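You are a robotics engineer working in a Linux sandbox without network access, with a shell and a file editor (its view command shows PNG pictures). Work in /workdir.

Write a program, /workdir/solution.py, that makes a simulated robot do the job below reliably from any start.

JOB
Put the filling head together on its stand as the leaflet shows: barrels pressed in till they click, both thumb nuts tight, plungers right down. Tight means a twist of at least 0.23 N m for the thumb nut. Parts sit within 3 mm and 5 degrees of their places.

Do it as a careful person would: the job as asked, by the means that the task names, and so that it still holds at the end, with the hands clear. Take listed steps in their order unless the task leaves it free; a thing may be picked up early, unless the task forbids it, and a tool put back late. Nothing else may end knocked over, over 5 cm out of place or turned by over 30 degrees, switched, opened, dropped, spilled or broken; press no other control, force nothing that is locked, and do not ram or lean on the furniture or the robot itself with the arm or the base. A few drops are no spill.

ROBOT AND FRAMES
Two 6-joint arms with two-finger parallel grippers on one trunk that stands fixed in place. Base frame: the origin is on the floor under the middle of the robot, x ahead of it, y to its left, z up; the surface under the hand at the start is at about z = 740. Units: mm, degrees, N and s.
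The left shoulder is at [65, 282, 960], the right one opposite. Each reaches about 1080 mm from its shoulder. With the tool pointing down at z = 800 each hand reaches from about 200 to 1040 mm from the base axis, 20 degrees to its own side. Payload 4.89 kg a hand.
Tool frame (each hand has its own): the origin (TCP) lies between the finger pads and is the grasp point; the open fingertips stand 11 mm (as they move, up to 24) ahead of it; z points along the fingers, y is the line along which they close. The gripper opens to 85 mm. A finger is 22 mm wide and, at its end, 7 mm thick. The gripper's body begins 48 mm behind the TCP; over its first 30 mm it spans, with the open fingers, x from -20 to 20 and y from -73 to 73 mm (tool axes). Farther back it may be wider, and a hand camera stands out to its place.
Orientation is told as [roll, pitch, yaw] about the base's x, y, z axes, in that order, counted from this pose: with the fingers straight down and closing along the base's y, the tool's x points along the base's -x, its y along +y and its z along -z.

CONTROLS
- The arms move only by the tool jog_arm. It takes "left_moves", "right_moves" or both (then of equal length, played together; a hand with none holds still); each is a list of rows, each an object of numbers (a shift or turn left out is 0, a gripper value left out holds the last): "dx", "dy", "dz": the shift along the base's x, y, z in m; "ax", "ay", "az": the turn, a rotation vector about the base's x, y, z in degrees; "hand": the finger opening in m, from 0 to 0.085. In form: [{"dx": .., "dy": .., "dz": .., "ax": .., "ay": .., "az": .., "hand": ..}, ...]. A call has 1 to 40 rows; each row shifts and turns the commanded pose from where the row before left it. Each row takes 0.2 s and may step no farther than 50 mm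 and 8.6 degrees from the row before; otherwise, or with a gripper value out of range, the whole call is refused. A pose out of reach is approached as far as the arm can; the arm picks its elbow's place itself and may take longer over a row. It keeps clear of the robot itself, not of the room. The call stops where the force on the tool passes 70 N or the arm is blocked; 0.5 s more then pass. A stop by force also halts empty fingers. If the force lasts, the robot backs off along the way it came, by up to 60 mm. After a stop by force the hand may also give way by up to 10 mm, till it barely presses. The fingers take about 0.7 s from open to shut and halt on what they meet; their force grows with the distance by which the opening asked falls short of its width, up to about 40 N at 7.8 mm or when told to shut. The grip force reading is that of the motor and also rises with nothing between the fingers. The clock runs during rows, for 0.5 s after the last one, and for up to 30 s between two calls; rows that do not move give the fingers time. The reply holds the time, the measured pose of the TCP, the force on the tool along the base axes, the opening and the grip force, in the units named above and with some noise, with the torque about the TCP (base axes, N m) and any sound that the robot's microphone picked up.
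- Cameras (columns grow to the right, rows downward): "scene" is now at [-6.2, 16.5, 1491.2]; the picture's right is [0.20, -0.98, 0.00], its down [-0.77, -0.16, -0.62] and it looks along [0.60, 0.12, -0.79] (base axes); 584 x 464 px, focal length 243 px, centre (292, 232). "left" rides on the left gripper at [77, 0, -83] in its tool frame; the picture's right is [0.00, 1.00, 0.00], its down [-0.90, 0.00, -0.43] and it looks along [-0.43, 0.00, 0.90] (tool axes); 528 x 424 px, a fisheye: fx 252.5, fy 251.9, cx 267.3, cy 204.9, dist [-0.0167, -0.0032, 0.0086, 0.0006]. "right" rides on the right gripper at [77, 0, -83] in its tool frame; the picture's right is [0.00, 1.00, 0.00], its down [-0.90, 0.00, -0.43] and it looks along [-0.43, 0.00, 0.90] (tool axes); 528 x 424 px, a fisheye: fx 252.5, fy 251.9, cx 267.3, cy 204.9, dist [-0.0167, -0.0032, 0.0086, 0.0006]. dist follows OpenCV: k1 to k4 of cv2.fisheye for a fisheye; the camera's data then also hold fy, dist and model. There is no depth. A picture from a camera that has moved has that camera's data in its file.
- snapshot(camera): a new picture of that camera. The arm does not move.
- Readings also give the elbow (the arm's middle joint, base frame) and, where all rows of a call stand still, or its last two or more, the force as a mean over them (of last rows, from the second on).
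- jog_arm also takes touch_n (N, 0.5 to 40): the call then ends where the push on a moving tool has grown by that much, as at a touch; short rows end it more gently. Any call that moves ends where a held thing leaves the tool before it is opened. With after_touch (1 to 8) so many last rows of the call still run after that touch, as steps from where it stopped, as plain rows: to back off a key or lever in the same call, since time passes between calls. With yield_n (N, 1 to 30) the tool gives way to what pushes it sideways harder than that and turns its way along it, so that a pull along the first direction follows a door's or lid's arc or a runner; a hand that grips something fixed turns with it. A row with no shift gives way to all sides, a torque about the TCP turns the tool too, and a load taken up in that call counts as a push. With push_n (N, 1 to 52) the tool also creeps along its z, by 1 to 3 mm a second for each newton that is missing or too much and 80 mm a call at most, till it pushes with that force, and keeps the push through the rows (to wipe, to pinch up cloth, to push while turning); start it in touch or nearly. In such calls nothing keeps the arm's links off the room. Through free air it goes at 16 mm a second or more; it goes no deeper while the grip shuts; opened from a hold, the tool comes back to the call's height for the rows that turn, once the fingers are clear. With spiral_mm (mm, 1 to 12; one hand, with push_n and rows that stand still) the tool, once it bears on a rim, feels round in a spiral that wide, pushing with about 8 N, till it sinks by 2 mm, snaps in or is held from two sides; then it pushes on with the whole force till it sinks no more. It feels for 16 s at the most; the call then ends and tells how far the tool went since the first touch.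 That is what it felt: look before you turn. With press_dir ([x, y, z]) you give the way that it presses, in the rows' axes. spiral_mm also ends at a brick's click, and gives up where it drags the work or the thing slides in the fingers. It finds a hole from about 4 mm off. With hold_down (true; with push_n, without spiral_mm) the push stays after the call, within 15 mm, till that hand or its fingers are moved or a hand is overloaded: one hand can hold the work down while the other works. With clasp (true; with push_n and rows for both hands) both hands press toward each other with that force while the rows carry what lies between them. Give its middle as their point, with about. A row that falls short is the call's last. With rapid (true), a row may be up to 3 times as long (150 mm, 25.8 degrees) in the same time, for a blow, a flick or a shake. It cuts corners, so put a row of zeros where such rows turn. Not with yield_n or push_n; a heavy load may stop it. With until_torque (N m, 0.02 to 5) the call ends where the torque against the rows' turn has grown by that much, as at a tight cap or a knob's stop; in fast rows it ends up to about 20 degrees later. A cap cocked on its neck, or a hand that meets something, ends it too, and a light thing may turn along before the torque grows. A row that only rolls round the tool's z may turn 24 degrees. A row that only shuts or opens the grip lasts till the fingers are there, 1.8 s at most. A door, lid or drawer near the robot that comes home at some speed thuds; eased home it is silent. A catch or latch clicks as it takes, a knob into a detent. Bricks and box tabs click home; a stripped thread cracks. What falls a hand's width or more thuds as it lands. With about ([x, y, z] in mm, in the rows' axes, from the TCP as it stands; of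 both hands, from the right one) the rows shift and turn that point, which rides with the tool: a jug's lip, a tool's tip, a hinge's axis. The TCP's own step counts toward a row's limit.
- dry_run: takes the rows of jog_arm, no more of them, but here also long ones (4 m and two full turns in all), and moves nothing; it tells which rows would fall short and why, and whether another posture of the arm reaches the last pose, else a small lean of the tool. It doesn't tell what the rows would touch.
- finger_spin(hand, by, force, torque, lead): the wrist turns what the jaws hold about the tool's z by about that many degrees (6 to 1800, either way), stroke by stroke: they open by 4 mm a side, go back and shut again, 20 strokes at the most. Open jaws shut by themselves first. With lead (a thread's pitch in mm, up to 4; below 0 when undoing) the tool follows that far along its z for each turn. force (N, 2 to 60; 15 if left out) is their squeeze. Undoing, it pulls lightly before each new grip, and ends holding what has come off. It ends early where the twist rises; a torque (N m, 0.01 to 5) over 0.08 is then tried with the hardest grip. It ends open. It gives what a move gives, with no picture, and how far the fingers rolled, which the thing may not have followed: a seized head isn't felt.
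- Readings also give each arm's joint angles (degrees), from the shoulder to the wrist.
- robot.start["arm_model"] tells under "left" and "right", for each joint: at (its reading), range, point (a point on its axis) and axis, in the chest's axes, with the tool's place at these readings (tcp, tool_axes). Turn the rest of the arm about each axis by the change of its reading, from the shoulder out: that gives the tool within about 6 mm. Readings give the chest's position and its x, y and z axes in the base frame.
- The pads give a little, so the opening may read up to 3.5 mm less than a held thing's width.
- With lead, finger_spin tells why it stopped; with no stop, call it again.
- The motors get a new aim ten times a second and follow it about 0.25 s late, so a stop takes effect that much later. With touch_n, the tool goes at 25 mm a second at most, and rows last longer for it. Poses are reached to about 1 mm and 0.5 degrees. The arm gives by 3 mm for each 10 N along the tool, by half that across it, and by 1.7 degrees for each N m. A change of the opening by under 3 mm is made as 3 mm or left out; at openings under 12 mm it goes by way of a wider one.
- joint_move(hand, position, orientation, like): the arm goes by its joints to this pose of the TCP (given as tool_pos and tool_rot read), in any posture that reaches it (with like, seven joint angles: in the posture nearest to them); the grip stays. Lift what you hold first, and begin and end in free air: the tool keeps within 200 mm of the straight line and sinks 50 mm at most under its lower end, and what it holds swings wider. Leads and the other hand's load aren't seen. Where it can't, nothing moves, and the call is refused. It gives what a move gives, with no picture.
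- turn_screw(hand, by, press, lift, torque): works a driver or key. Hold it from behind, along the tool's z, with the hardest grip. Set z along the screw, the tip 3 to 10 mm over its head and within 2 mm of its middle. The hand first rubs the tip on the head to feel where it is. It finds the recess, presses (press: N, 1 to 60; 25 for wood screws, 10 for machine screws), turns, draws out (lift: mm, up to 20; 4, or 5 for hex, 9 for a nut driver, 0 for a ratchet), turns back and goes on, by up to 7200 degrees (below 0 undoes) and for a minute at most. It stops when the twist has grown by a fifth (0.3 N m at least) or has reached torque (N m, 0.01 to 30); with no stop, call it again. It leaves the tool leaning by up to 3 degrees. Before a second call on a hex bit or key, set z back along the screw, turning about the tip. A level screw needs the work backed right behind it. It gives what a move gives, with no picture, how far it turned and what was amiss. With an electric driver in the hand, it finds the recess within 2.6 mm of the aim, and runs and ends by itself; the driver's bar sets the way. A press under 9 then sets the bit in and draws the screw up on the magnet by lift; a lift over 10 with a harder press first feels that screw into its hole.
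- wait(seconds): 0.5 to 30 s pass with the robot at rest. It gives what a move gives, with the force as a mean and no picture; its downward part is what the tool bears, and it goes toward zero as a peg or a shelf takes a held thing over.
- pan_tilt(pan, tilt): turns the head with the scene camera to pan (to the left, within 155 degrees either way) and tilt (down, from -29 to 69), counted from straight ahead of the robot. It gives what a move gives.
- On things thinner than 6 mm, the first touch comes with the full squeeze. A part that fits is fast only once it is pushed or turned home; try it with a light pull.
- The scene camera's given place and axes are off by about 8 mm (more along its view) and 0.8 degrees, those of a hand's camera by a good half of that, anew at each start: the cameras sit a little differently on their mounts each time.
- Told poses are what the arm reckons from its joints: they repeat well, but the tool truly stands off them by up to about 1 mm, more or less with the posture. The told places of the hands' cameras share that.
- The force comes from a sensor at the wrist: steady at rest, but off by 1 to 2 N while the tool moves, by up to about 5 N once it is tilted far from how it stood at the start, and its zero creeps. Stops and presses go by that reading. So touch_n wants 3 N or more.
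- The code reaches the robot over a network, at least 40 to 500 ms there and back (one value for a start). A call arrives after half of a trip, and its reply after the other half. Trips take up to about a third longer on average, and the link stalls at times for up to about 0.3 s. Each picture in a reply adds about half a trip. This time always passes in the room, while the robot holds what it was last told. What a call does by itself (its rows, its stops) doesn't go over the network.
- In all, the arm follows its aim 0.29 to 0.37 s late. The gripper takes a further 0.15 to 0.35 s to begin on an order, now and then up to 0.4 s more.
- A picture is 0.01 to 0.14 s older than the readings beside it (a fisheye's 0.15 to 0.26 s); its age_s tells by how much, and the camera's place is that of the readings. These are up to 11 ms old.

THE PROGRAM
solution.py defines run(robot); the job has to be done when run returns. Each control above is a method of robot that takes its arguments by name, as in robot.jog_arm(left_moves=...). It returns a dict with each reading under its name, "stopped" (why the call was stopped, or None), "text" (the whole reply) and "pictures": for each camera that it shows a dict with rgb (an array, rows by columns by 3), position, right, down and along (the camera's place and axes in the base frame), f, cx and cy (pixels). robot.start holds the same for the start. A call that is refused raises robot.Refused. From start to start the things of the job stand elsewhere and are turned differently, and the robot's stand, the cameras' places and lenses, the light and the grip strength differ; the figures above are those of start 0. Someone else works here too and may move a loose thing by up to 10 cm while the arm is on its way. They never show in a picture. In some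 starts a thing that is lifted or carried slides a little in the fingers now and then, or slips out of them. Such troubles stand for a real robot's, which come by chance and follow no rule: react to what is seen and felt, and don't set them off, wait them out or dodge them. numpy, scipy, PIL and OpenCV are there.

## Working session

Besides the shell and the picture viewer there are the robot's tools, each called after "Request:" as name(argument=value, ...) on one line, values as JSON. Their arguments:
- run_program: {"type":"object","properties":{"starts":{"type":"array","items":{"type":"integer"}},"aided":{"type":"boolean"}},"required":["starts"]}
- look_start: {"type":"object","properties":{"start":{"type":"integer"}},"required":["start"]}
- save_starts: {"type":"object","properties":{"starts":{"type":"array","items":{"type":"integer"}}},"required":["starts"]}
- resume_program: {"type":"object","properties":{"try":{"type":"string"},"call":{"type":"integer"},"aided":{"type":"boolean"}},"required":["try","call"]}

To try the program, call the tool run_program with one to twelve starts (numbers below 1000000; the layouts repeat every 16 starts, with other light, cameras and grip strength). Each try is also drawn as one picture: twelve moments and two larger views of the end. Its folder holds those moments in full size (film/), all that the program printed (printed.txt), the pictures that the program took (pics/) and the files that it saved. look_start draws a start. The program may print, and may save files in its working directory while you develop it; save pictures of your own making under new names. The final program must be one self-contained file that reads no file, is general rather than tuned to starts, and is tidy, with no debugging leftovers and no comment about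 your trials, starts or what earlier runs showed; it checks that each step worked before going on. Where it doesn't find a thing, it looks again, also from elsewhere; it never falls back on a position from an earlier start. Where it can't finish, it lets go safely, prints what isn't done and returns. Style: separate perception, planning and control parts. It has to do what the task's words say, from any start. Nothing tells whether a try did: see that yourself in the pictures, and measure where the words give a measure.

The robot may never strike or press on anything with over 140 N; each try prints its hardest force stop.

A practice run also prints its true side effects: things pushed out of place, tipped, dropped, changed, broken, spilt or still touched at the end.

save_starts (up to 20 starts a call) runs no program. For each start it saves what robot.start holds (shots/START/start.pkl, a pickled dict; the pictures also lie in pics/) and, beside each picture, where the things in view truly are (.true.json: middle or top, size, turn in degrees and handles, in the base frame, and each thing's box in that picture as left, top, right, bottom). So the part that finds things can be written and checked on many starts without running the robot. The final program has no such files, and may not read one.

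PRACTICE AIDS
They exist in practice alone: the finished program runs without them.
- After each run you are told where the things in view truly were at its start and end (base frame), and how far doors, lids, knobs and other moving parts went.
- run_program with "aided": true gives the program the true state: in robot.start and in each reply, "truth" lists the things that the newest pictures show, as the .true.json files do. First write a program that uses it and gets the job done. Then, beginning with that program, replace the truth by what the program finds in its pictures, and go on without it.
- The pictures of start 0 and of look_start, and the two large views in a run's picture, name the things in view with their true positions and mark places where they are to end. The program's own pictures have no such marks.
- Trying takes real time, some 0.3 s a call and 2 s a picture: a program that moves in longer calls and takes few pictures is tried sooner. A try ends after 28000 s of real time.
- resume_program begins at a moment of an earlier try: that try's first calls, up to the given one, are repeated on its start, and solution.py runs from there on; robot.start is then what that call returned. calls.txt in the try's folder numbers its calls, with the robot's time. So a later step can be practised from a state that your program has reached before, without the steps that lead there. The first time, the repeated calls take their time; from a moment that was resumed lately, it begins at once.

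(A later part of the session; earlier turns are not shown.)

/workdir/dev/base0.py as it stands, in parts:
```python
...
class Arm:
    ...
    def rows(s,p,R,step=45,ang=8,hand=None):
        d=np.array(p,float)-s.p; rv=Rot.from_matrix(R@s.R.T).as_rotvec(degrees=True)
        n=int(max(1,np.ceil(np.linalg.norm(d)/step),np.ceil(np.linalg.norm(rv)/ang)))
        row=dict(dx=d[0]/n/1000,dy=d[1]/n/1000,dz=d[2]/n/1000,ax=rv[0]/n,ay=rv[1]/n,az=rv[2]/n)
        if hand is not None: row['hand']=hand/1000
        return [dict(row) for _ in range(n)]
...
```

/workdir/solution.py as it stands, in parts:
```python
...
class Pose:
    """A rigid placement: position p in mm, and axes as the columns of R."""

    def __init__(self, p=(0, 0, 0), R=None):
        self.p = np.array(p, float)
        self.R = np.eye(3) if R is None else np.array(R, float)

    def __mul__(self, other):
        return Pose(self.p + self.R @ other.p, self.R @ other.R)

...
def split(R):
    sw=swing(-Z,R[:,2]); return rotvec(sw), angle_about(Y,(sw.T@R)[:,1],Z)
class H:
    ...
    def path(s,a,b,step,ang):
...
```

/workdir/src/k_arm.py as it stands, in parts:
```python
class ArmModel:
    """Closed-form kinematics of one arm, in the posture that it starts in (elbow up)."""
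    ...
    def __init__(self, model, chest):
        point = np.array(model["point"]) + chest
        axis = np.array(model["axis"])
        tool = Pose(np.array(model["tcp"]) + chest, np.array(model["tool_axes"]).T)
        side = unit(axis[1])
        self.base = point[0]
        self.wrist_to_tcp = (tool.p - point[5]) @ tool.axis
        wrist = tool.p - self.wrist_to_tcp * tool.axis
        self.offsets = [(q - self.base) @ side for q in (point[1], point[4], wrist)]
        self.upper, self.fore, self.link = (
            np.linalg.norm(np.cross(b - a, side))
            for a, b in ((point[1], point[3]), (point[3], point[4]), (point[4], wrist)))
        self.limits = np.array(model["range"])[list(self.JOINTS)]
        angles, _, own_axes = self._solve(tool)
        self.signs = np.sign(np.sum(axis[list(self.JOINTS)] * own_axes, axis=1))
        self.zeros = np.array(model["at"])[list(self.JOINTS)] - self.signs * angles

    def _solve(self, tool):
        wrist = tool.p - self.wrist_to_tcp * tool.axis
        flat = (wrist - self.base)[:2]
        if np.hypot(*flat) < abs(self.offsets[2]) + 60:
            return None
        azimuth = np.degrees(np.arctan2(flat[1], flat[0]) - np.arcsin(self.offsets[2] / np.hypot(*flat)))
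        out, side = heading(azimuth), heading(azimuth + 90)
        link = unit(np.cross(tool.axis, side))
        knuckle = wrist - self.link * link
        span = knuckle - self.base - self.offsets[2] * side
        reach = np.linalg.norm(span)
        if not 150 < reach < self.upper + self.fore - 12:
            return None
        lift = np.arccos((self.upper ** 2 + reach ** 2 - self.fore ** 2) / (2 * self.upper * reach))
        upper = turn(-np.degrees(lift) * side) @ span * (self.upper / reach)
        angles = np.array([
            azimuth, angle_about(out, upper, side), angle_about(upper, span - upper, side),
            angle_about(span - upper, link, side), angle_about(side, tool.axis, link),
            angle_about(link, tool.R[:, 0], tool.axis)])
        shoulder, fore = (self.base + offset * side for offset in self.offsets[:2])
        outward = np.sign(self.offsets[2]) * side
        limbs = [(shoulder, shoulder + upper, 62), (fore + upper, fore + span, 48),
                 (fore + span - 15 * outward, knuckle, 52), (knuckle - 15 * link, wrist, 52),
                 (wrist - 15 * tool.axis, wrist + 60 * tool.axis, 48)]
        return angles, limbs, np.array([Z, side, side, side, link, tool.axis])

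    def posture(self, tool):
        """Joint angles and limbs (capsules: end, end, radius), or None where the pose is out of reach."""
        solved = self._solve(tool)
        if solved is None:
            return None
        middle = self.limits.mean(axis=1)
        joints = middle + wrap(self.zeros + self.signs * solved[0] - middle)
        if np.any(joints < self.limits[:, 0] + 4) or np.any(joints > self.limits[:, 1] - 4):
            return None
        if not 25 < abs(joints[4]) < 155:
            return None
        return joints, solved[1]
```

View /workdir/tmp/a.png

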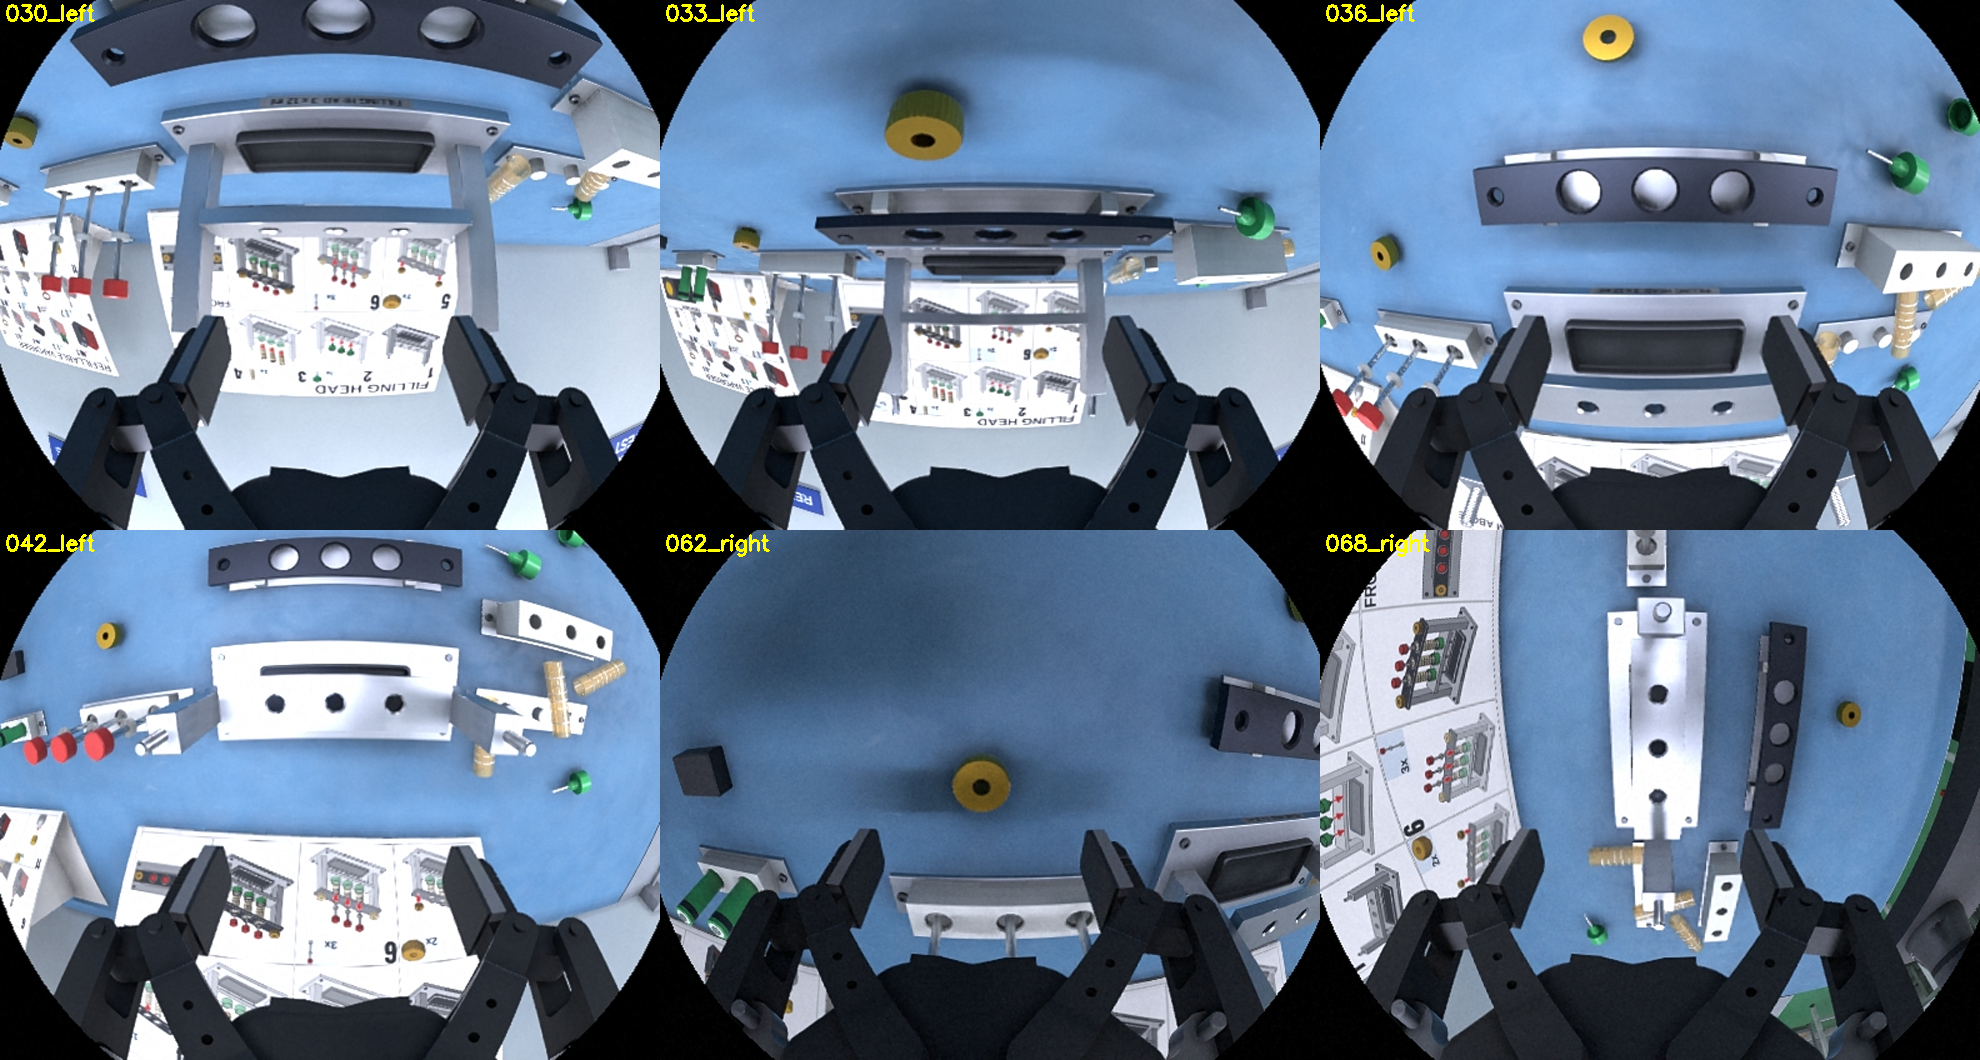

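```bash
cd /workdir && cat > src/a_math.py <<'E'
"""Puts the filling head together on its stand: nozzles, barrels, guide plate, thumb nuts, plungers.

The file runs from geometry and models through perception and planning to control and the job itself.
Lengths are in mm and angles in degrees, in the robot's base frame unless a name says otherwise.
"""
from collections import namedtuple
from functools import cached_property, lru_cache
from itertools import product

import cv2
import numpy as np
from scipy.ndimage import map_coordinates
from scipy.spatial.transform import Rotation

# ======================================================================================================
# Geometry
# ======================================================================================================

X, Y, Z = np.eye(3)
TOOL_DOWN = np.diag([-1.0, 1.0, -1.0])


def norm(v):
    return np.sqrt(np.sum(np.square(v), axis=-1))


def unit(v):
    v = np.asarray(v, float)
    return v / (norm(v)[..., None] + 1e-12)


def cross(a, b):
    return np.array([a[1] * b[2] - a[2] * b[1], a[2] * b[0] - a[0] * b[2], a[0] * b[1] - a[1] * b[0]])


def turn(rotation_vector):
    return cv2.Rodrigues(np.radians(np.asarray(rotation_vector, float)))[0]


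def rotvec(matrix):
    return Rotation.from_matrix(matrix).as_rotvec(degrees=True)


def heading(deg):
    return np.array([np.cos(np.radians(deg)), np.sin(np.radians(deg)), 0.0])


def bearing(v):
    return float(np.degrees(np.arctan2(v[1], v[0])))


def angle(a, b):
    return float(np.degrees(np.arctan2(norm(cross(a, b)), np.dot(a, b))))


def angle_about(a, b, axis):
    return float(np.degrees(np.arctan2(cross(a, b) @ axis, a @ b - (a @ axis) * (b @ axis))))


def wrap(deg):
    return (deg + 180.0) % 360.0 - 180.0


def swing(a, b):
    """The shortest rotation that takes direction a to direction b."""
    axis = cross(a, b)
    return turn((unit(axis) if norm(axis) > 1e-9 else axes_along(a)[:, 0]) * angle(a, b))


def axes_from(z, y):
    """Right-handed axes (as columns) with this z and, as nearly as can be, this y."""
    z = unit(z)
    x = unit(cross(y, z))
    return np.column_stack([x, cross(z, x), z])


def axes_along(z):
    return axes_from(z, Y if abs(unit(z)[1]) < 0.8 else X)


def spread(half, spacing):
    """Evenly spaced values that fill the span from -half to half, about so far apart."""
    count = max(1, int(round(2 * half / spacing)))
    return ((np.arange(count) + 0.5) / count * 2 - 1) * half


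def grid(*values):
    return np.stack(np.meshgrid(*values, indexing="ij"), axis=-1).reshape(-1, len(values))


class Pose:
    """A rigid placement: position p, and axes as the columns of R."""

    def __init__(self, p=(0, 0, 0), R=None):
        self.p = np.array(p, float)
        self.R = np.eye(3) if R is None else np.array(R, float)

    def __mul__(self, other):
        return Pose(self.p + self.R @ other.p, self.R @ other.R)

    def inverse(self):
        return Pose(-self.R.T @ self.p, self.R.T)

    def to_world(self, points):
        return np.asarray(points, float) @ self.R.T + self.p

    def to_local(self, points):
        return (np.asarray(points, float) - self.p) @ self.R

    def shifted(self, shift):
        return Pose(self.p + shift, self.R)

    def nudged(self, step):
        """Moved by step[:3] and turned by step[3:], both in its own axes."""
        return self * Pose(step[:3], turn(step[3:6]))

    @property
    def axis(self):
        return self.R[:, 2]


class Solid:
    """A convex body about its middle; half holds its half sizes along its own axes."""

    def __init__(self, pose, half):
        self.pose, self.half = pose, np.array(half, float)

    def moved(self, pose):
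        return type(self)(pose * self.pose, self.half)

    def grown(self, margin):
        return type(self)(self.pose, self.half + margin)

    @cached_property
    def corners(self):
        return self.pose.to_world(grid(*[(-1, 1)] * 3) * self.half)

    def distance(self, points):
        """From each point to the surface; below zero inside."""
        excess = self._excess(self.pose.to_local(points))
        return norm(np.maximum(excess, 0)) + np.minimum(excess.max(axis=-1), 0)

    def entry(self, eye, rays):
        """How many lengths of each ray lie between the eye and the body; infinite where it misses."""
        near, far = self._span(self.pose.to_local(eye), rays @ self.pose.R + 1e-12)
        return np.where((near < far) & (far > 0), near, np.inf)

    def edges(self, eye, spacing):
        """Points on its edges and outline as seen from the eye, and the edges' directions there."""
        points, tangents = self._edges(self.pose.to_local(eye), spacing)
        return self.pose.to_world(points), tangents @ self.pose.R.T


class Box(Solid):
    def _excess(self, points):
        return np.abs(points) - self.half

    def _span(self, eye, rays):
        a, b = (-self.half - eye) / rays, (self.half - eye) / rays
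        return np.minimum(a, b).max(axis=-1), np.maximum(a, b).min(axis=-1)

    def _edges(self, eye, spacing):
        lines = [grid(*[spread(h, spacing) if k == along else (-h, h) for k, h in enumerate(self.half)])
                 for along in range(3)]
        return np.vstack(lines), np.repeat(np.eye(3), [len(line) for line in lines], axis=0)

    def skin(self, spacing):
        points = grid(*[np.linspace(-h, h, int(np.ceil(2 * h / spacing)) + 1) for h in self.half])
        return self.pose.to_world(points[self._excess(points).max(axis=1) > -1e-6])


class Cylinder(Solid):
    def _excess(self, points):
        return np.stack([norm(points[..., :2]) - self.half[0], np.abs(points[..., 2]) - self.half[2]], axis=-1)

    def _span(self, eye, rays):
        radius, _, length = self.half
        a, b = np.sum(rays[..., :2] ** 2, axis=-1), rays[..., :2] @ eye[:2]
        root = np.sqrt(np.maximum(b * b - a * (eye[:2] @ eye[:2] - radius ** 2), 0))
        low, high = (-length - eye[2]) / rays[..., 2], (length - eye[2]) / rays[..., 2]
        return (np.maximum((-b - root) / a, np.minimum(low, high)),
                np.minimum((-b + root) / a, np.maximum(low, high)))

    def _ring(self, spacing):
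        phase = np.radians(spread(180, min(45, np.degrees(spacing / self.half[0]))))
        return np.column_stack([np.cos(phase), np.sin(phase), 0 * phase])

    def _edges(self, eye, spacing):
        radius, _, length = self.half
        ring, heights = self._ring(spacing), np.outer(spread(length, spacing), Z)
        aside = np.degrees(np.arccos(min(1.0, radius / (norm(eye[:2]) + 1e-9))))
        rims = [radius * ring + end * length * Z for end in (-1, 1)]
        flanks = [heights + radius * heading(bearing(eye) + side * aside) for side in (-1, 1)]
        return np.vstack(rims + flanks), np.vstack([np.cross(Z, ring)] * 2 + [np.tile(Z, (2 * len(heights), 1))])

    def skin(self, spacing):
        radius, _, length = self.half
        heights = np.linspace(-length, length, int(np.ceil(2 * length / spacing)) + 1)
        wall = [radius * self._ring(spacing) + z * Z for z in heights]
        caps = [r * self._ring(spacing * radius / r) + z * Z
                for r in np.arange(radius - spacing, 1, -spacing) for z in (-length, length)]
        return self.pose.to_world(np.vstack(wall + caps))


def block(x, y, half_x, half_y, bottom, top):
    return Box(Pose([x, y, (bottom + top) / 2]), [half_x, half_y, (top - bottom) / 2])


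def post(x, y, radius, bottom, top):
    return Cylinder(Pose([x, y, (bottom + top) / 2]), [radius, radius, (top - bottom) / 2])


def placed(solids, pose):
    return [solid.moved(pose) for solid in solids]


def unhidden(points, eye, solids):
    """Which points the eye sees past the solids; one that lies on a solid's surface counts as seen."""
    rays = points - eye
    limit = 1 - 0.6 / norm(rays)
    seen = np.ones(len(points), bool)
    for solid in solids:
        seen &= solid.grown(-0.05).entry(eye, rays) > limit
    return seen


def robust_step(residuals, values, prior, spreads, scale):
    """Improves the values of a nearly linear least-squares problem that has outliers and a Gaussian prior."""
    errors = residuals(values)
    slopes = np.column_stack([(residuals(values + 0.01 * e) - errors) / 0.01 for e in np.eye(len(values))])
    stiffness, step = (scale / np.asarray(spreads, float)) ** 2, np.zeros(len(values))
    for width in scale * np.array([4, 3, 2, 1.5, 1, 1, 1, 1]):
        weighted = slopes / (1 + ((errors + slopes @ step) / width) ** 2)[:, None]
        step = np.linalg.solve(weighted.T @ slopes + np.diag(stiffness),
                               -weighted.T @ errors - stiffness * (values - prior))
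    return values + step


E
cat > src/b_models.py <<'E'
# ======================================================================================================
# Models: the station, the parts and the gripper
# ======================================================================================================

TABLE_HEIGHT = 740.0

# The station's frame stands on the table under the middle hole of the shelf, with x to the rear.
HOLE_YS = (0, -42, 42)
STUD_YS = (-94, 94)
SHELF_TOP, POST_TOP, STUD_TOP = 72, 140, 164
PLATE_REST = Pose([-120, 0, 20])
PEGS = [np.array([10, 215 + y, 4]) for y in (-44, 0, 44)]
PLUNGER_SLOTS = [np.array([10, -215 + y, 6]) for y in (-44, 0, 44)]

Fixture = namedtuple("Fixture", "solids holes")
STAND = Fixture(
    [block(0, 0, 45, 112, 0, 10), block(0, 0, 20, 84, 62, SHELF_TOP)]
    + [block(0, y, 12, 10, 10, POST_TOP) for y in STUD_YS] + [post(0, y, 4, POST_TOP, STUD_TOP) for y in STUD_YS],
    [post(0, y, 6.7, SHELF_TOP, SHELF_TOP) for y in HOLE_YS])
NOZZLE_RACK = Fixture([block(-80, 215, 18, 78, 0, 3), block(-80, 215, 16, 62, 3, 46)],
                      [post(-80, 215 + y, 6.5, 46, 46) for y in (-44, 0, 44)])
PEG_PLATE = Fixture([block(10, 215, 18, 78, 0, 4)] + [post(x, y, 7.6, z, 18) for x, y, z in PEGS], [])
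PLUNGER_RACK = Fixture([block(10, -215, 18, 78, 0, 3), block(10, -215, 16, 62, 3, 26)],
                       [post(x, y, 8.6, 26, 26) for x, y, _ in PLUNGER_SLOTS])
LANDMARKS = [STAND, NOZZLE_RACK, PEG_PLATE, PLUNGER_RACK]
FIXED_SOLIDS = ([solid for fixture in LANDMARKS for solid in fixture.solids]
                + [block(0, 0, 25, 64, 10, 16), block(-120, 0, 22, 95, 0, 3)]
                + [block(-120, y, 18, 5, 3, 16) for y in (-66, 66)])

LEAFLET_HALF_WIDTH, LEAFLET_HALF_DEPTH, LEAFLET_HEIGHT = 210, 96.5, 265


def leaflet_solids():
    """The two leaves of a tent card that stands about its frame's origin and faces along -x."""
    lean = np.degrees(np.arctan2(LEAFLET_HALF_DEPTH, LEAFLET_HEIGHT))
    half = [1, LEAFLET_HALF_WIDTH, np.hypot(LEAFLET_HALF_DEPTH, LEAFLET_HEIGHT) / 2]
    return [Box(Pose([side * (LEAFLET_HALF_DEPTH / 2 - 1), 0, LEAFLET_HEIGHT / 2], turn(-side * lean * Y)), half)
            for side in (-1, 1)]


def bar(start, end, half_width, half_thickness):
    """A flat link between two points of the tool's y-z plane."""
    start, end = np.r_[0, start], np.r_[0, end]
    along = end - start
    return Box(Pose((start + end) / 2, axes_from(along, cross(along, X))),
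               [half_width, half_thickness, norm(along) / 2 + 4])


WIDEST = 85.0
PAD_HALF_WIDTH, PAD_LENGTH = 11.0, 37.5


def fingertip(opening):
    """How far the fingertips stand ahead of the TCP."""
    return np.sqrt(57.5 ** 2 - (min(opening, WIDEST) / 2 - 5.7) ** 2) - 33


@lru_cache(maxsize=None)
def finger_solids(opening):
    tip, gap = fingertip(opening), opening / 2
    elbow = np.interp(opening, [28, WIDEST], [59.5, 62]), np.interp(opening, [0, 28, WIDEST], [-63, -71, -87])
    solids = []
    for side in (-1, 1):
        inner, outer = (side * (gap + 7.5), tip - 44.5), (side * (gap + 25.5), tip - 51)
        solids += [block(0, side * (gap + 3.75), PAD_HALF_WIDTH, 3.75, tip - PAD_LENGTH, tip),
                   block(0, side * (gap + 10.5), 8, 3, tip - 42, tip - 6),
                   bar(inner, outer, 13.5, 6.5),
                   bar(outer, (side * elbow[0], elbow[1]), 13.5, 6.5),
                   bar(inner, (side * 13.2, -77.5), 19.5, 6.5)]
    return solids


PALM_SOLIDS = [block(0, 0, 20, 30, -80, -62), block(0, 0, 30, 42, -100, -78), post(0, 0, 38, -145, -96)]
MOUNTED_SOLIDS = [block(-43, 0, 12, 15, -120, -80), block(55, 0, 25, 16, -128, -102),
                  Box(Pose([85, 0, -99], turn(-25.5 * Y)), [23, 23, 21])]


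E
cat > src/c_camera.py <<'E'
# ======================================================================================================
# Perception: cameras and colours
# ======================================================================================================

TABLE_COLOUR = np.array([0.235, 0.330, 0.435])


class Camera:
    """The fisheye camera on one hand: its lens, its place on the tool and its colour balance."""

    def __init__(self, picture, tool):
        self.size = picture["rgb"].shape[1::-1]
        self.focal = np.array([picture["f"], picture["fy"]])
        self.centre = np.array([picture["cx"], picture["cy"]])
        self.distortion = np.r_[np.asarray(picture["dist"])[::-1], 1]
        told = Pose(picture["position"], axes_from(picture["along"], picture["down"]))
        self.mount = tool.inverse() * told
        self.arm_error = np.zeros(3)
        self.gains = np.ones(3)
        offsets = (grid(*map(np.arange, self.size)) - self.centre) / self.focal
        angles = np.linspace(0, 1.5, 300)
        off_axis = np.interp(norm(offsets), angles * np.polyval(self.distortion, angles ** 2), angles)[:, None]
        rays = np.hstack([unit(offsets) * np.sin(off_axis), np.cos(off_axis)])
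        self.rays = rays.reshape(*self.size, 3).transpose(1, 0, 2)
        self.field = self.rays[..., 2] > np.cos(np.radians(58))

    def pixels(self, points):
        """Where points, given in the camera's axes, appear."""
        radius = norm(points[..., :2]) + 1e-9
        off_axis = np.arctan2(radius, points[..., 2])
        bent = off_axis * np.polyval(self.distortion, np.minimum(off_axis, 1.5) ** 2)
        return points[..., :2] * (bent / radius)[..., None] * self.focal + self.centre

    def depth_map(self, solids):
        """For each pixel the distance to the nearest of the solids, which are given in the camera's axes."""
        depth = np.full(self.field.shape, np.inf)
        for solid in solids:
            outline = self.pixels(solid.edges(np.zeros(3), max(solid.half.max() / 4, 3))[0])
            low = np.clip(outline.min(axis=0) - 12, 0, self.size).astype(int)
            high = np.clip(outline.max(axis=0) + 12, 0, self.size).astype(int)
            window = slice(low[1], high[1]), slice(low[0], high[0])
            depth[window] = np.minimum(depth[window], solid.entry(np.zeros(3), self.rays[window]))
        return depth


def ramp(value, low, high):
    return np.clip((value - low) / (high - low), 0, 1)


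def sample(image, pixels, order=1):
    return map_coordinates(image, [pixels[..., 1], pixels[..., 0]], order=order, mode="constant", output=float)


class View:
    """One picture, with the pose of the tool and the opening of the fingers when it was taken."""

    def __init__(self, camera, picture, tool, opening):
        self.camera, self.tool, self.opening = camera, tool, opening
        self.rgb = np.asarray(picture["rgb"], np.float32)
        self._balance()

    @property
    def pose(self):
        return self.tool.shifted(self.camera.arm_error) * self.camera.mount

    def project(self, points):
        return self.camera.pixels(self.pose.to_local(points))

    def _balance(self):
        """Takes the camera's colour cast out by the table's blue, where enough of that is in view."""
        rays = self.camera.rays[::4, ::4] @ self.pose.R.T
        colours = cv2.blur(self.rgb, (3, 3))[::4, ::4][rays[..., 2] < -0.4]
        red, green, blue = colours.T
        colours = colours[(blue > 1.3 * red) & (blue > 1.1 * green) & (blue > 60) & (blue < 245)]
        if len(colours) > 1000:
            self.camera.gains = TABLE_COLOUR / np.median(colours / colours.sum(axis=1, keepdims=True), axis=0)
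        self.rgb = self.rgb * self.camera.gains.astype(np.float32)

    def clear_of_hand(self, margin):
        """Mask of the pixels that show the room, and not the gripper or the lens's rim."""
        solids = [solid.grown(margin) for solid in finger_solids(round(self.opening)) + PALM_SOLIDS[:2]]
        return self.camera.field & np.isinf(self.camera.depth_map(placed(solids, self.camera.mount.inverse())))

    @cached_property
    def colours(self):
        """For each pixel, from 0 to 1, how much it looks like the table and like each kind of part."""
        smooth = cv2.GaussianBlur(self.rgb, (0, 0), 0.7)
        red, green, blue = np.moveaxis(smooth / (smooth.sum(axis=2, keepdims=True) + 20), 2, 0)
        return {"table": ramp(blue - red, 0.06, 0.11) * ramp(blue - green, 0.0, 0.03)}


E
cat > src/d_station.py <<'E'
# ======================================================================================================
# Perception: the station
# ======================================================================================================

class TableMap:
    """A grid on the table, seen from above."""

    def __init__(self, frame, low, high, cell):
        self.frame, self.cell = frame, cell
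        self.xs, self.ys = (np.arange(a, b, cell) for a, b in zip(low, high))
        self.shape = len(self.xs), len(self.ys)

    def points(self, height):
        return self.frame.to_world(grid(self.xs, self.ys, [height])).reshape(*self.shape, 3)

    def place(self, index):
        return self.frame.to_world([self.xs[index[0]], self.ys[index[1]], 0])


def find_station_roughly(views):
    """The station's frame to within a centimetre or so, and a score near 1 where the match is good."""
    cell = 5.0
    table = TableMap(Pose([0, 0, TABLE_HEIGHT]), (150, -750), (1150, 750), cell)
    tops = [solid for solid in FIXED_SOLIDS + [Box(PLATE_REST, [18, 108, 4])] if solid.half[:2].prod() > 900]
    heights = [0] + [solid.pose.p[2] + solid.half[2] for solid in tops]
    masks = [view.clear_of_hand(8).astype(np.float32) for view in views]
    layers = []
    for height in heights:
        pixels = [view.project(table.points(height)) for view in views]
        votes = [sample(mask * (1 - 2 * view.colours["table"]), at) for view, mask, at in zip(views, masks, pixels)]
        layers.append(np.sum(votes, axis=0) / np.maximum(1, sum(map(sample, masks, pixels))))
    patch = TableMap(Pose(), (-350, -350), (351, 351), cell).points(0)
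    best = -np.inf, None
    for yaw in range(-180, 180, 3):
        local = patch @ turn(yaw * Z)
        gaps = np.array([solid.distance(local + solid.pose.p[2] * Z) for solid in tops])
        around = ((gaps.min(axis=0) > 8) & (gaps.min(axis=0) < 35)).astype(float)
        kernels = [-around / around.sum()] + list((gaps < 0) / np.sum(gaps < 0))
        score = sum(cv2.filter2D(layer, -1, kernel, borderType=cv2.BORDER_CONSTANT)
                    for layer, kernel in zip(layers, kernels))
        if score.max() > best[0]:
            best = score.max(), Pose(table.place(np.unravel_index(score.argmax(), score.shape)), turn(yaw * Z))
    return best[1], best[0]


E
cat > dev/build.py <<'E'
import glob,sys
def source(extra=(),upto='z'):
    return ''.join(open(f).read() for f in sorted(glob.glob('/workdir/src/*.py')) if f.split('/')[-1][0]<=upto)+''.join(open(f).read() for f in extra)
if __name__=='__main__':
    up='z'; a=sys.argv[1:]
    if a and len(a[0])==1: up=a.pop(0)
    open('/workdir/solution.py','w').write(source(a,up).rstrip()+'\n')
E
cat > dev/lib.py <<'E'
import sys,pickle,glob,json,time,os
sys.path.insert(0,'/workdir/dev')
import build
open('/workdir/tmp/sol.py','w').write(build.source())
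sys.path.insert(0,'/workdir/tmp')
from sol import *
import sol
np.set_printoptions(precision=2,suppress=True,linewidth=170)
def tool_of(rep,h): return Pose(rep[h+'_tool_pos'],Rotation.from_euler('xyz',rep[h+'_tool_rot'],degrees=True).as_matrix()@TOOL_DOWN)
def truths(i):
    T=[]
    for f in glob.glob(f'/workdir/shots/{i%16}/pics/*.true.json'):
        for t in json.load(open(f))['things']:
            if not any(t['name']==u['name'] and t['centre']==u['centre'] for u in T): T.append(t)
    return T
def true_station(i):
    t=[t for t in truths(i) if t['name']=='guide plate'][0]
    return Pose([t['centre'][0]+120,t['centre'][1],740])
E
cat > dev/t_coarse.py <<'E'
from lib import *
for i in map(int,sys.argv[1:]):
    s=pickle.load(open(f'shots/{i}/start.pkl','rb')); t=time.time()
    V=[View(Camera(s['pictures'][h],tool_of(s,h)),s['pictures'][h],tool_of(s,h),85) for h in('left','right')]
    st,sc=find_station_roughly(V)
    print(i,st.p-true_station(i).p,round(bearing(st.R[:,0])),round(sc,2),[v.camera.gains for v in V],round(time.time()-t,1))
E
python3 dev/t_coarse.py $(seq 0 15)
```

```text
0 [ -4. -10.   0.] 0 1.22 [array([0.99, 1.  , 1.  ]), array([1.01, 1.  , 0.99])] 9.8
1 [1. 0. 0.] 0 1.21 [array([0.97, 0.98, 1.03]), array([0.99, 0.98, 1.02])] 10.0
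2 [-4.  5.  0.] 0 0.81 [array([0.96, 0.96, 1.06]), array([0.96, 0.96, 1.06])] 9.9
3 [6. 5. 0.] 0 1.21 [array([1.  , 0.97, 1.02]), array([0.97, 0.98, 1.03])] 9.9
4 [ 1. -5.  0.] 0 1.31 [array([0.95, 1.  , 1.03]), array([0.94, 0.98, 1.06])] 9.7
5 [ 1. -5.  0.] 0 1.26 [array([0.97, 0.97, 1.05]), array([0.94, 0.97, 1.06])] 10.2
6 [-4.  5.  0.] 0 1.23 [array([0.99, 0.97, 1.03]), array([1.  , 0.97, 1.03])] 9.9
7 [1. 0. 0.] 0 1.3 [array([0.95, 0.96, 1.07]), array([0.94, 0.97, 1.07])] 9.9
8 [-4. -5.  0.] 0 1.36 [array([0.98, 1.  , 1.01]), array([1.01, 0.99, 1.  ])] 10.0
9 [6. 5. 0.] 0 1.11 [array([1.01, 0.98, 1.01]), array([0.98, 0.96, 1.05])] 10.0
10 [1. 0. 0.] 0 1.32 [array([0.96, 0.97, 1.05]), array([0.93, 0.98, 1.06])] 10.6
11 [ 1. -5.  0.] 0 1.28 [array([0.95, 0.96, 1.07]), array([0.98, 0.97, 1.04])] 10.9
12 [1. 5. 0.] 0 1.2 [array([1.03, 0.99, 0.99]), array([0.99, 0.98, 1.02])] 10.4
13 [ 1. -5.  0.] 0 1.03 [array([0.98, 0.98, 1.03]), array([0.98, 0.97, 1.04])] 10.8
14 [1. 5. 0.] 0 1.23 [array([1.08, 0.97, 0.98]), array([1.  , 0.97, 1.02])] 10.5
15 [1. 0. 0.] 0 1.27 [array([0.97, 0.97, 1.04]), array([0.94, 0.97, 1.06])] 10.5
```

```bash
cd /workdir && sed -i 's/for yaw in range(-180, 180, 3):/for yaw in range(-45, 46, 3):/' src/d_station.py && sed -i 's/np\.cross(/cross(/g; s/np\.linalg\.norm(/norm(/g' src/k_arm.py && python3 - <<'E'
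s=open('/workdir/src/k_arm.py').read()
s='''# ======================================================================================================
# Planning: reach
# ======================================================================================================

'''+s.lstrip('\n').rstrip('\n')+'''


def tilt_and_roll(axes):
    tilt = swing(-Z, axes[:, 2])
    return rotvec(tilt), angle_about(Y, tilt.T @ axes[:, 1], Z)


def hand_axes(yaw, lean=0.0):
    """Fingers down, with the camera looking along yaw; lean raises the fingers toward that side."""
    return turn(yaw * Z) @ turn(-lean * Y) @ TOOL_DOWN


def glide(arm, start, goal, spacing=15.0):
    """Poses along a straight move, rolling the way that the wrist allows; None where the arm can't follow."""
    (tilt, roll), (last_tilt, last_roll) = tilt_and_roll(start.R), tilt_and_roll(goal.R)
    short = wrap(last_roll - roll)
    for rolled in (short, short - np.copysign(360, short)):
        count = int(max(norm(goal.p - start.p), 3 * (norm(last_tilt - tilt) + abs(rolled))) / spacing) + 1
        poses = [Pose(start.p + u * (goal.p - start.p),
                      turn(tilt + u * (last_tilt - tilt)) @ hand_axes(roll + u * rolled))
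                 for u in np.linspace(0, 1, count + 1)]
        postures = [arm.posture(pose) for pose in poses[1:]]
        first = arm.posture(start, slack=0)
        if first and all(postures) and np.abs(np.diff([p[0] for p in [first] + postures], axis=0)).max() < 30:
            return poses
    return None


'''
s=s.replace('''    def posture(self, tool):''','''    def posture(self, tool, slack=1.0):''')
s=s.replace('''        solved = self._solve(tool)
        if solved is None:
            return None
        middle''','''        solved = self._solve(tool, slack)
        if solved is None:
            return None
        middle''')
s=s.replace('def _solve(self, tool):','def _solve(self, tool, slack=0.0):').replace('self.upper + self.fore - 12:','self.upper + self.fore - 2 - 12 * slack:')
s=s.replace('self.limits[:, 0] + 4)','self.limits[:, 0] + 4 * slack)').replace('self.limits[:, 1] - 4)','self.limits[:, 1] - 4 * slack)')
s=s.replace('if not 25 < abs(joints[4]) < 155:','if abs(abs(joints[4]) - 90) > 70 - 5 * slack:')
open('/workdir/src/k_arm.py','w').write(s)
E
cat > dev/collect.py <<'E'
import pickle
def tool_of(rep,h): return Pose(rep[h+'_tool_pos'],Rotation.from_euler('xyz',rep[h+'_tool_rot'],degrees=True).as_matrix()@TOOL_DOWN)
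def run(robot):
    last=[robot.start]; out=[]
    arms={h:ArmModel(robot.start['arm_model'][h],[0,0,960]) for h in('left','right')}
    V=[View(Camera(robot.start['pictures'][h],tool_of(robot.start,h)),robot.start['pictures'][h],tool_of(robot.start,h),85) for h in arms]
    st,sc=find_station_roughly(V)
    def go(h,*goals):
        a=tool_of(last[0],h); rows=[]
        for b in goals:
            P=glide(arms[h],a,b,24)
            if P is None: print('no path',h,b.p); return False
            a=b
            for u,v in zip(P,P[1:]): rows.append(dict(zip(('dx','dy','dz','ax','ay','az'),map(float,np.r_[(v.p-u.p)/1000,rotvec(v.R@u.R.T)]))))
        for i in range(0,len(rows),40):
            last[0]=robot.jog_arm(**{h+'_moves':rows[i:i+40]})
            if last[0]['stopped']: print(last[0]['stopped'])
        return True
    park=lambda s:Pose([380,480*s,1120],TOOL_DOWN)
    go('right',park(-1))
    for h,s in(('left',1),('right',-1)):
        for k,(x,y,z,yaw,lean) in enumerate([(-150,230,300,0,-15),(90,260,320,-60,-10),(90,0,320,0,-25),(-30,0,210,-80,-10),(-30,0,210,80,-10),(-150,0,170,0,25),(-20,215,170,0,-15)]):
            if not go(h,st*Pose([x,y*s,z],hand_axes(yaw*s,lean))): continue
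            rep=robot.snapshot(camera=h)
            out.append(dict(h=h,k=k,pic=rep['pictures'][h],rep={a:b for a,b in last[0].items() if a!='pictures'},truth=rep.get('truth')))
        go(h,tool_of(last[0],h).shifted(120*Z),park(s))
    pickle.dump(dict(start=robot.start,shots=out),open('survey.pkl','wb'))
E
python3 dev/build.py dev/collect.py && python3 - <<'E'
import sys; sys.path.insert(0,'/workdir/dev')
from lib import *
for i in range(16):
    s0=pickle.load(open(f'/workdir/shots/{i}/start.pkl','rb')); st=true_station(i)
    for h,s in(('left',1),('right',-1)):
        arm=ArmModel(s0['arm_model'][h],[0,0,960]); a=tool_of(s0,h)
        for k,(x,y,z,yaw,lean) in enumerate([(-150,230,300,0,-15),(90,260,320,-60,-10),(90,0,320,0,-25),(-30,0,210,-80,-10),(-30,0,210,80,-10),(-150,0,170,0,25),(-20,215,170,0,-15)]):
            b=st*Pose([x,y*s,z],hand_axes(yaw*s,lean))
            if glide(arm,a,b) is None: print(i,h,k,'no',arm.posture(b) is None)
            else: a=b
t=time.time(); [arm.posture(b) for _ in range(100)]; print((time.time()-t)*10,'ms')
E
```

```text
0 left 2 no True
0 right 2 no True
1 left 2 no True
1 right 2 no True
2 left 2 no True
2 right 2 no True
3 left 2 no True
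3 right 2 no True
4 left 2 no True
4 right 2 no True
5 left 2 no True
5 right 2 no True
6 left 2 no True
6 right 2 no True
7 left 2 no True
7 right 2 no True
8 left 2 no True
8 right 2 no True
9 left 2 no True
9 right 2 no True
10 left 2 no True
10 right 2 no True
11 left 2 no True
11 right 2 no True
12 left 2 no True
12 right 2 no True
13 left 2 no True
13 right 2 no True
14 left 2 no True
14 right 2 no True
15 left 2 no True
15 right 2 no True
0.19195556640625 ms
```

```bash
cd /workdir && sed -i 's/(90,0,320,0,-25)/(60,60,310,0,-8)/' dev/collect.py && python3 dev/build.py dev/collect.py && python3 - <<'E'
import sys; sys.path.insert(0,'/workdir/dev')
from lib import *
for i in range(16):
    s0=pickle.load(open(f'/workdir/shots/{i}/start.pkl','rb')); st=true_station(i)
    for h,s in(('left',1),('right',-1)):
        arm=ArmModel(s0['arm_model'][h],[0,0,960]); a=tool_of(s0,h)
        for k,(x,y,z,yaw,lean) in enumerate([(-150,230,300,0,-15),(90,260,320,-60,-10),(60,60,310,0,-8)]):
            b=st*Pose([x,y*s,z],hand_axes(yaw*s,lean))
            if glide(arm,a,b) is None: print(i,h,k,'no',arm.posture(b) is None)
            else: a=b
E
```

```text
2 right 2 no True
10 right 2 no True
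13 left 2 no True
14 left 2 no True
```

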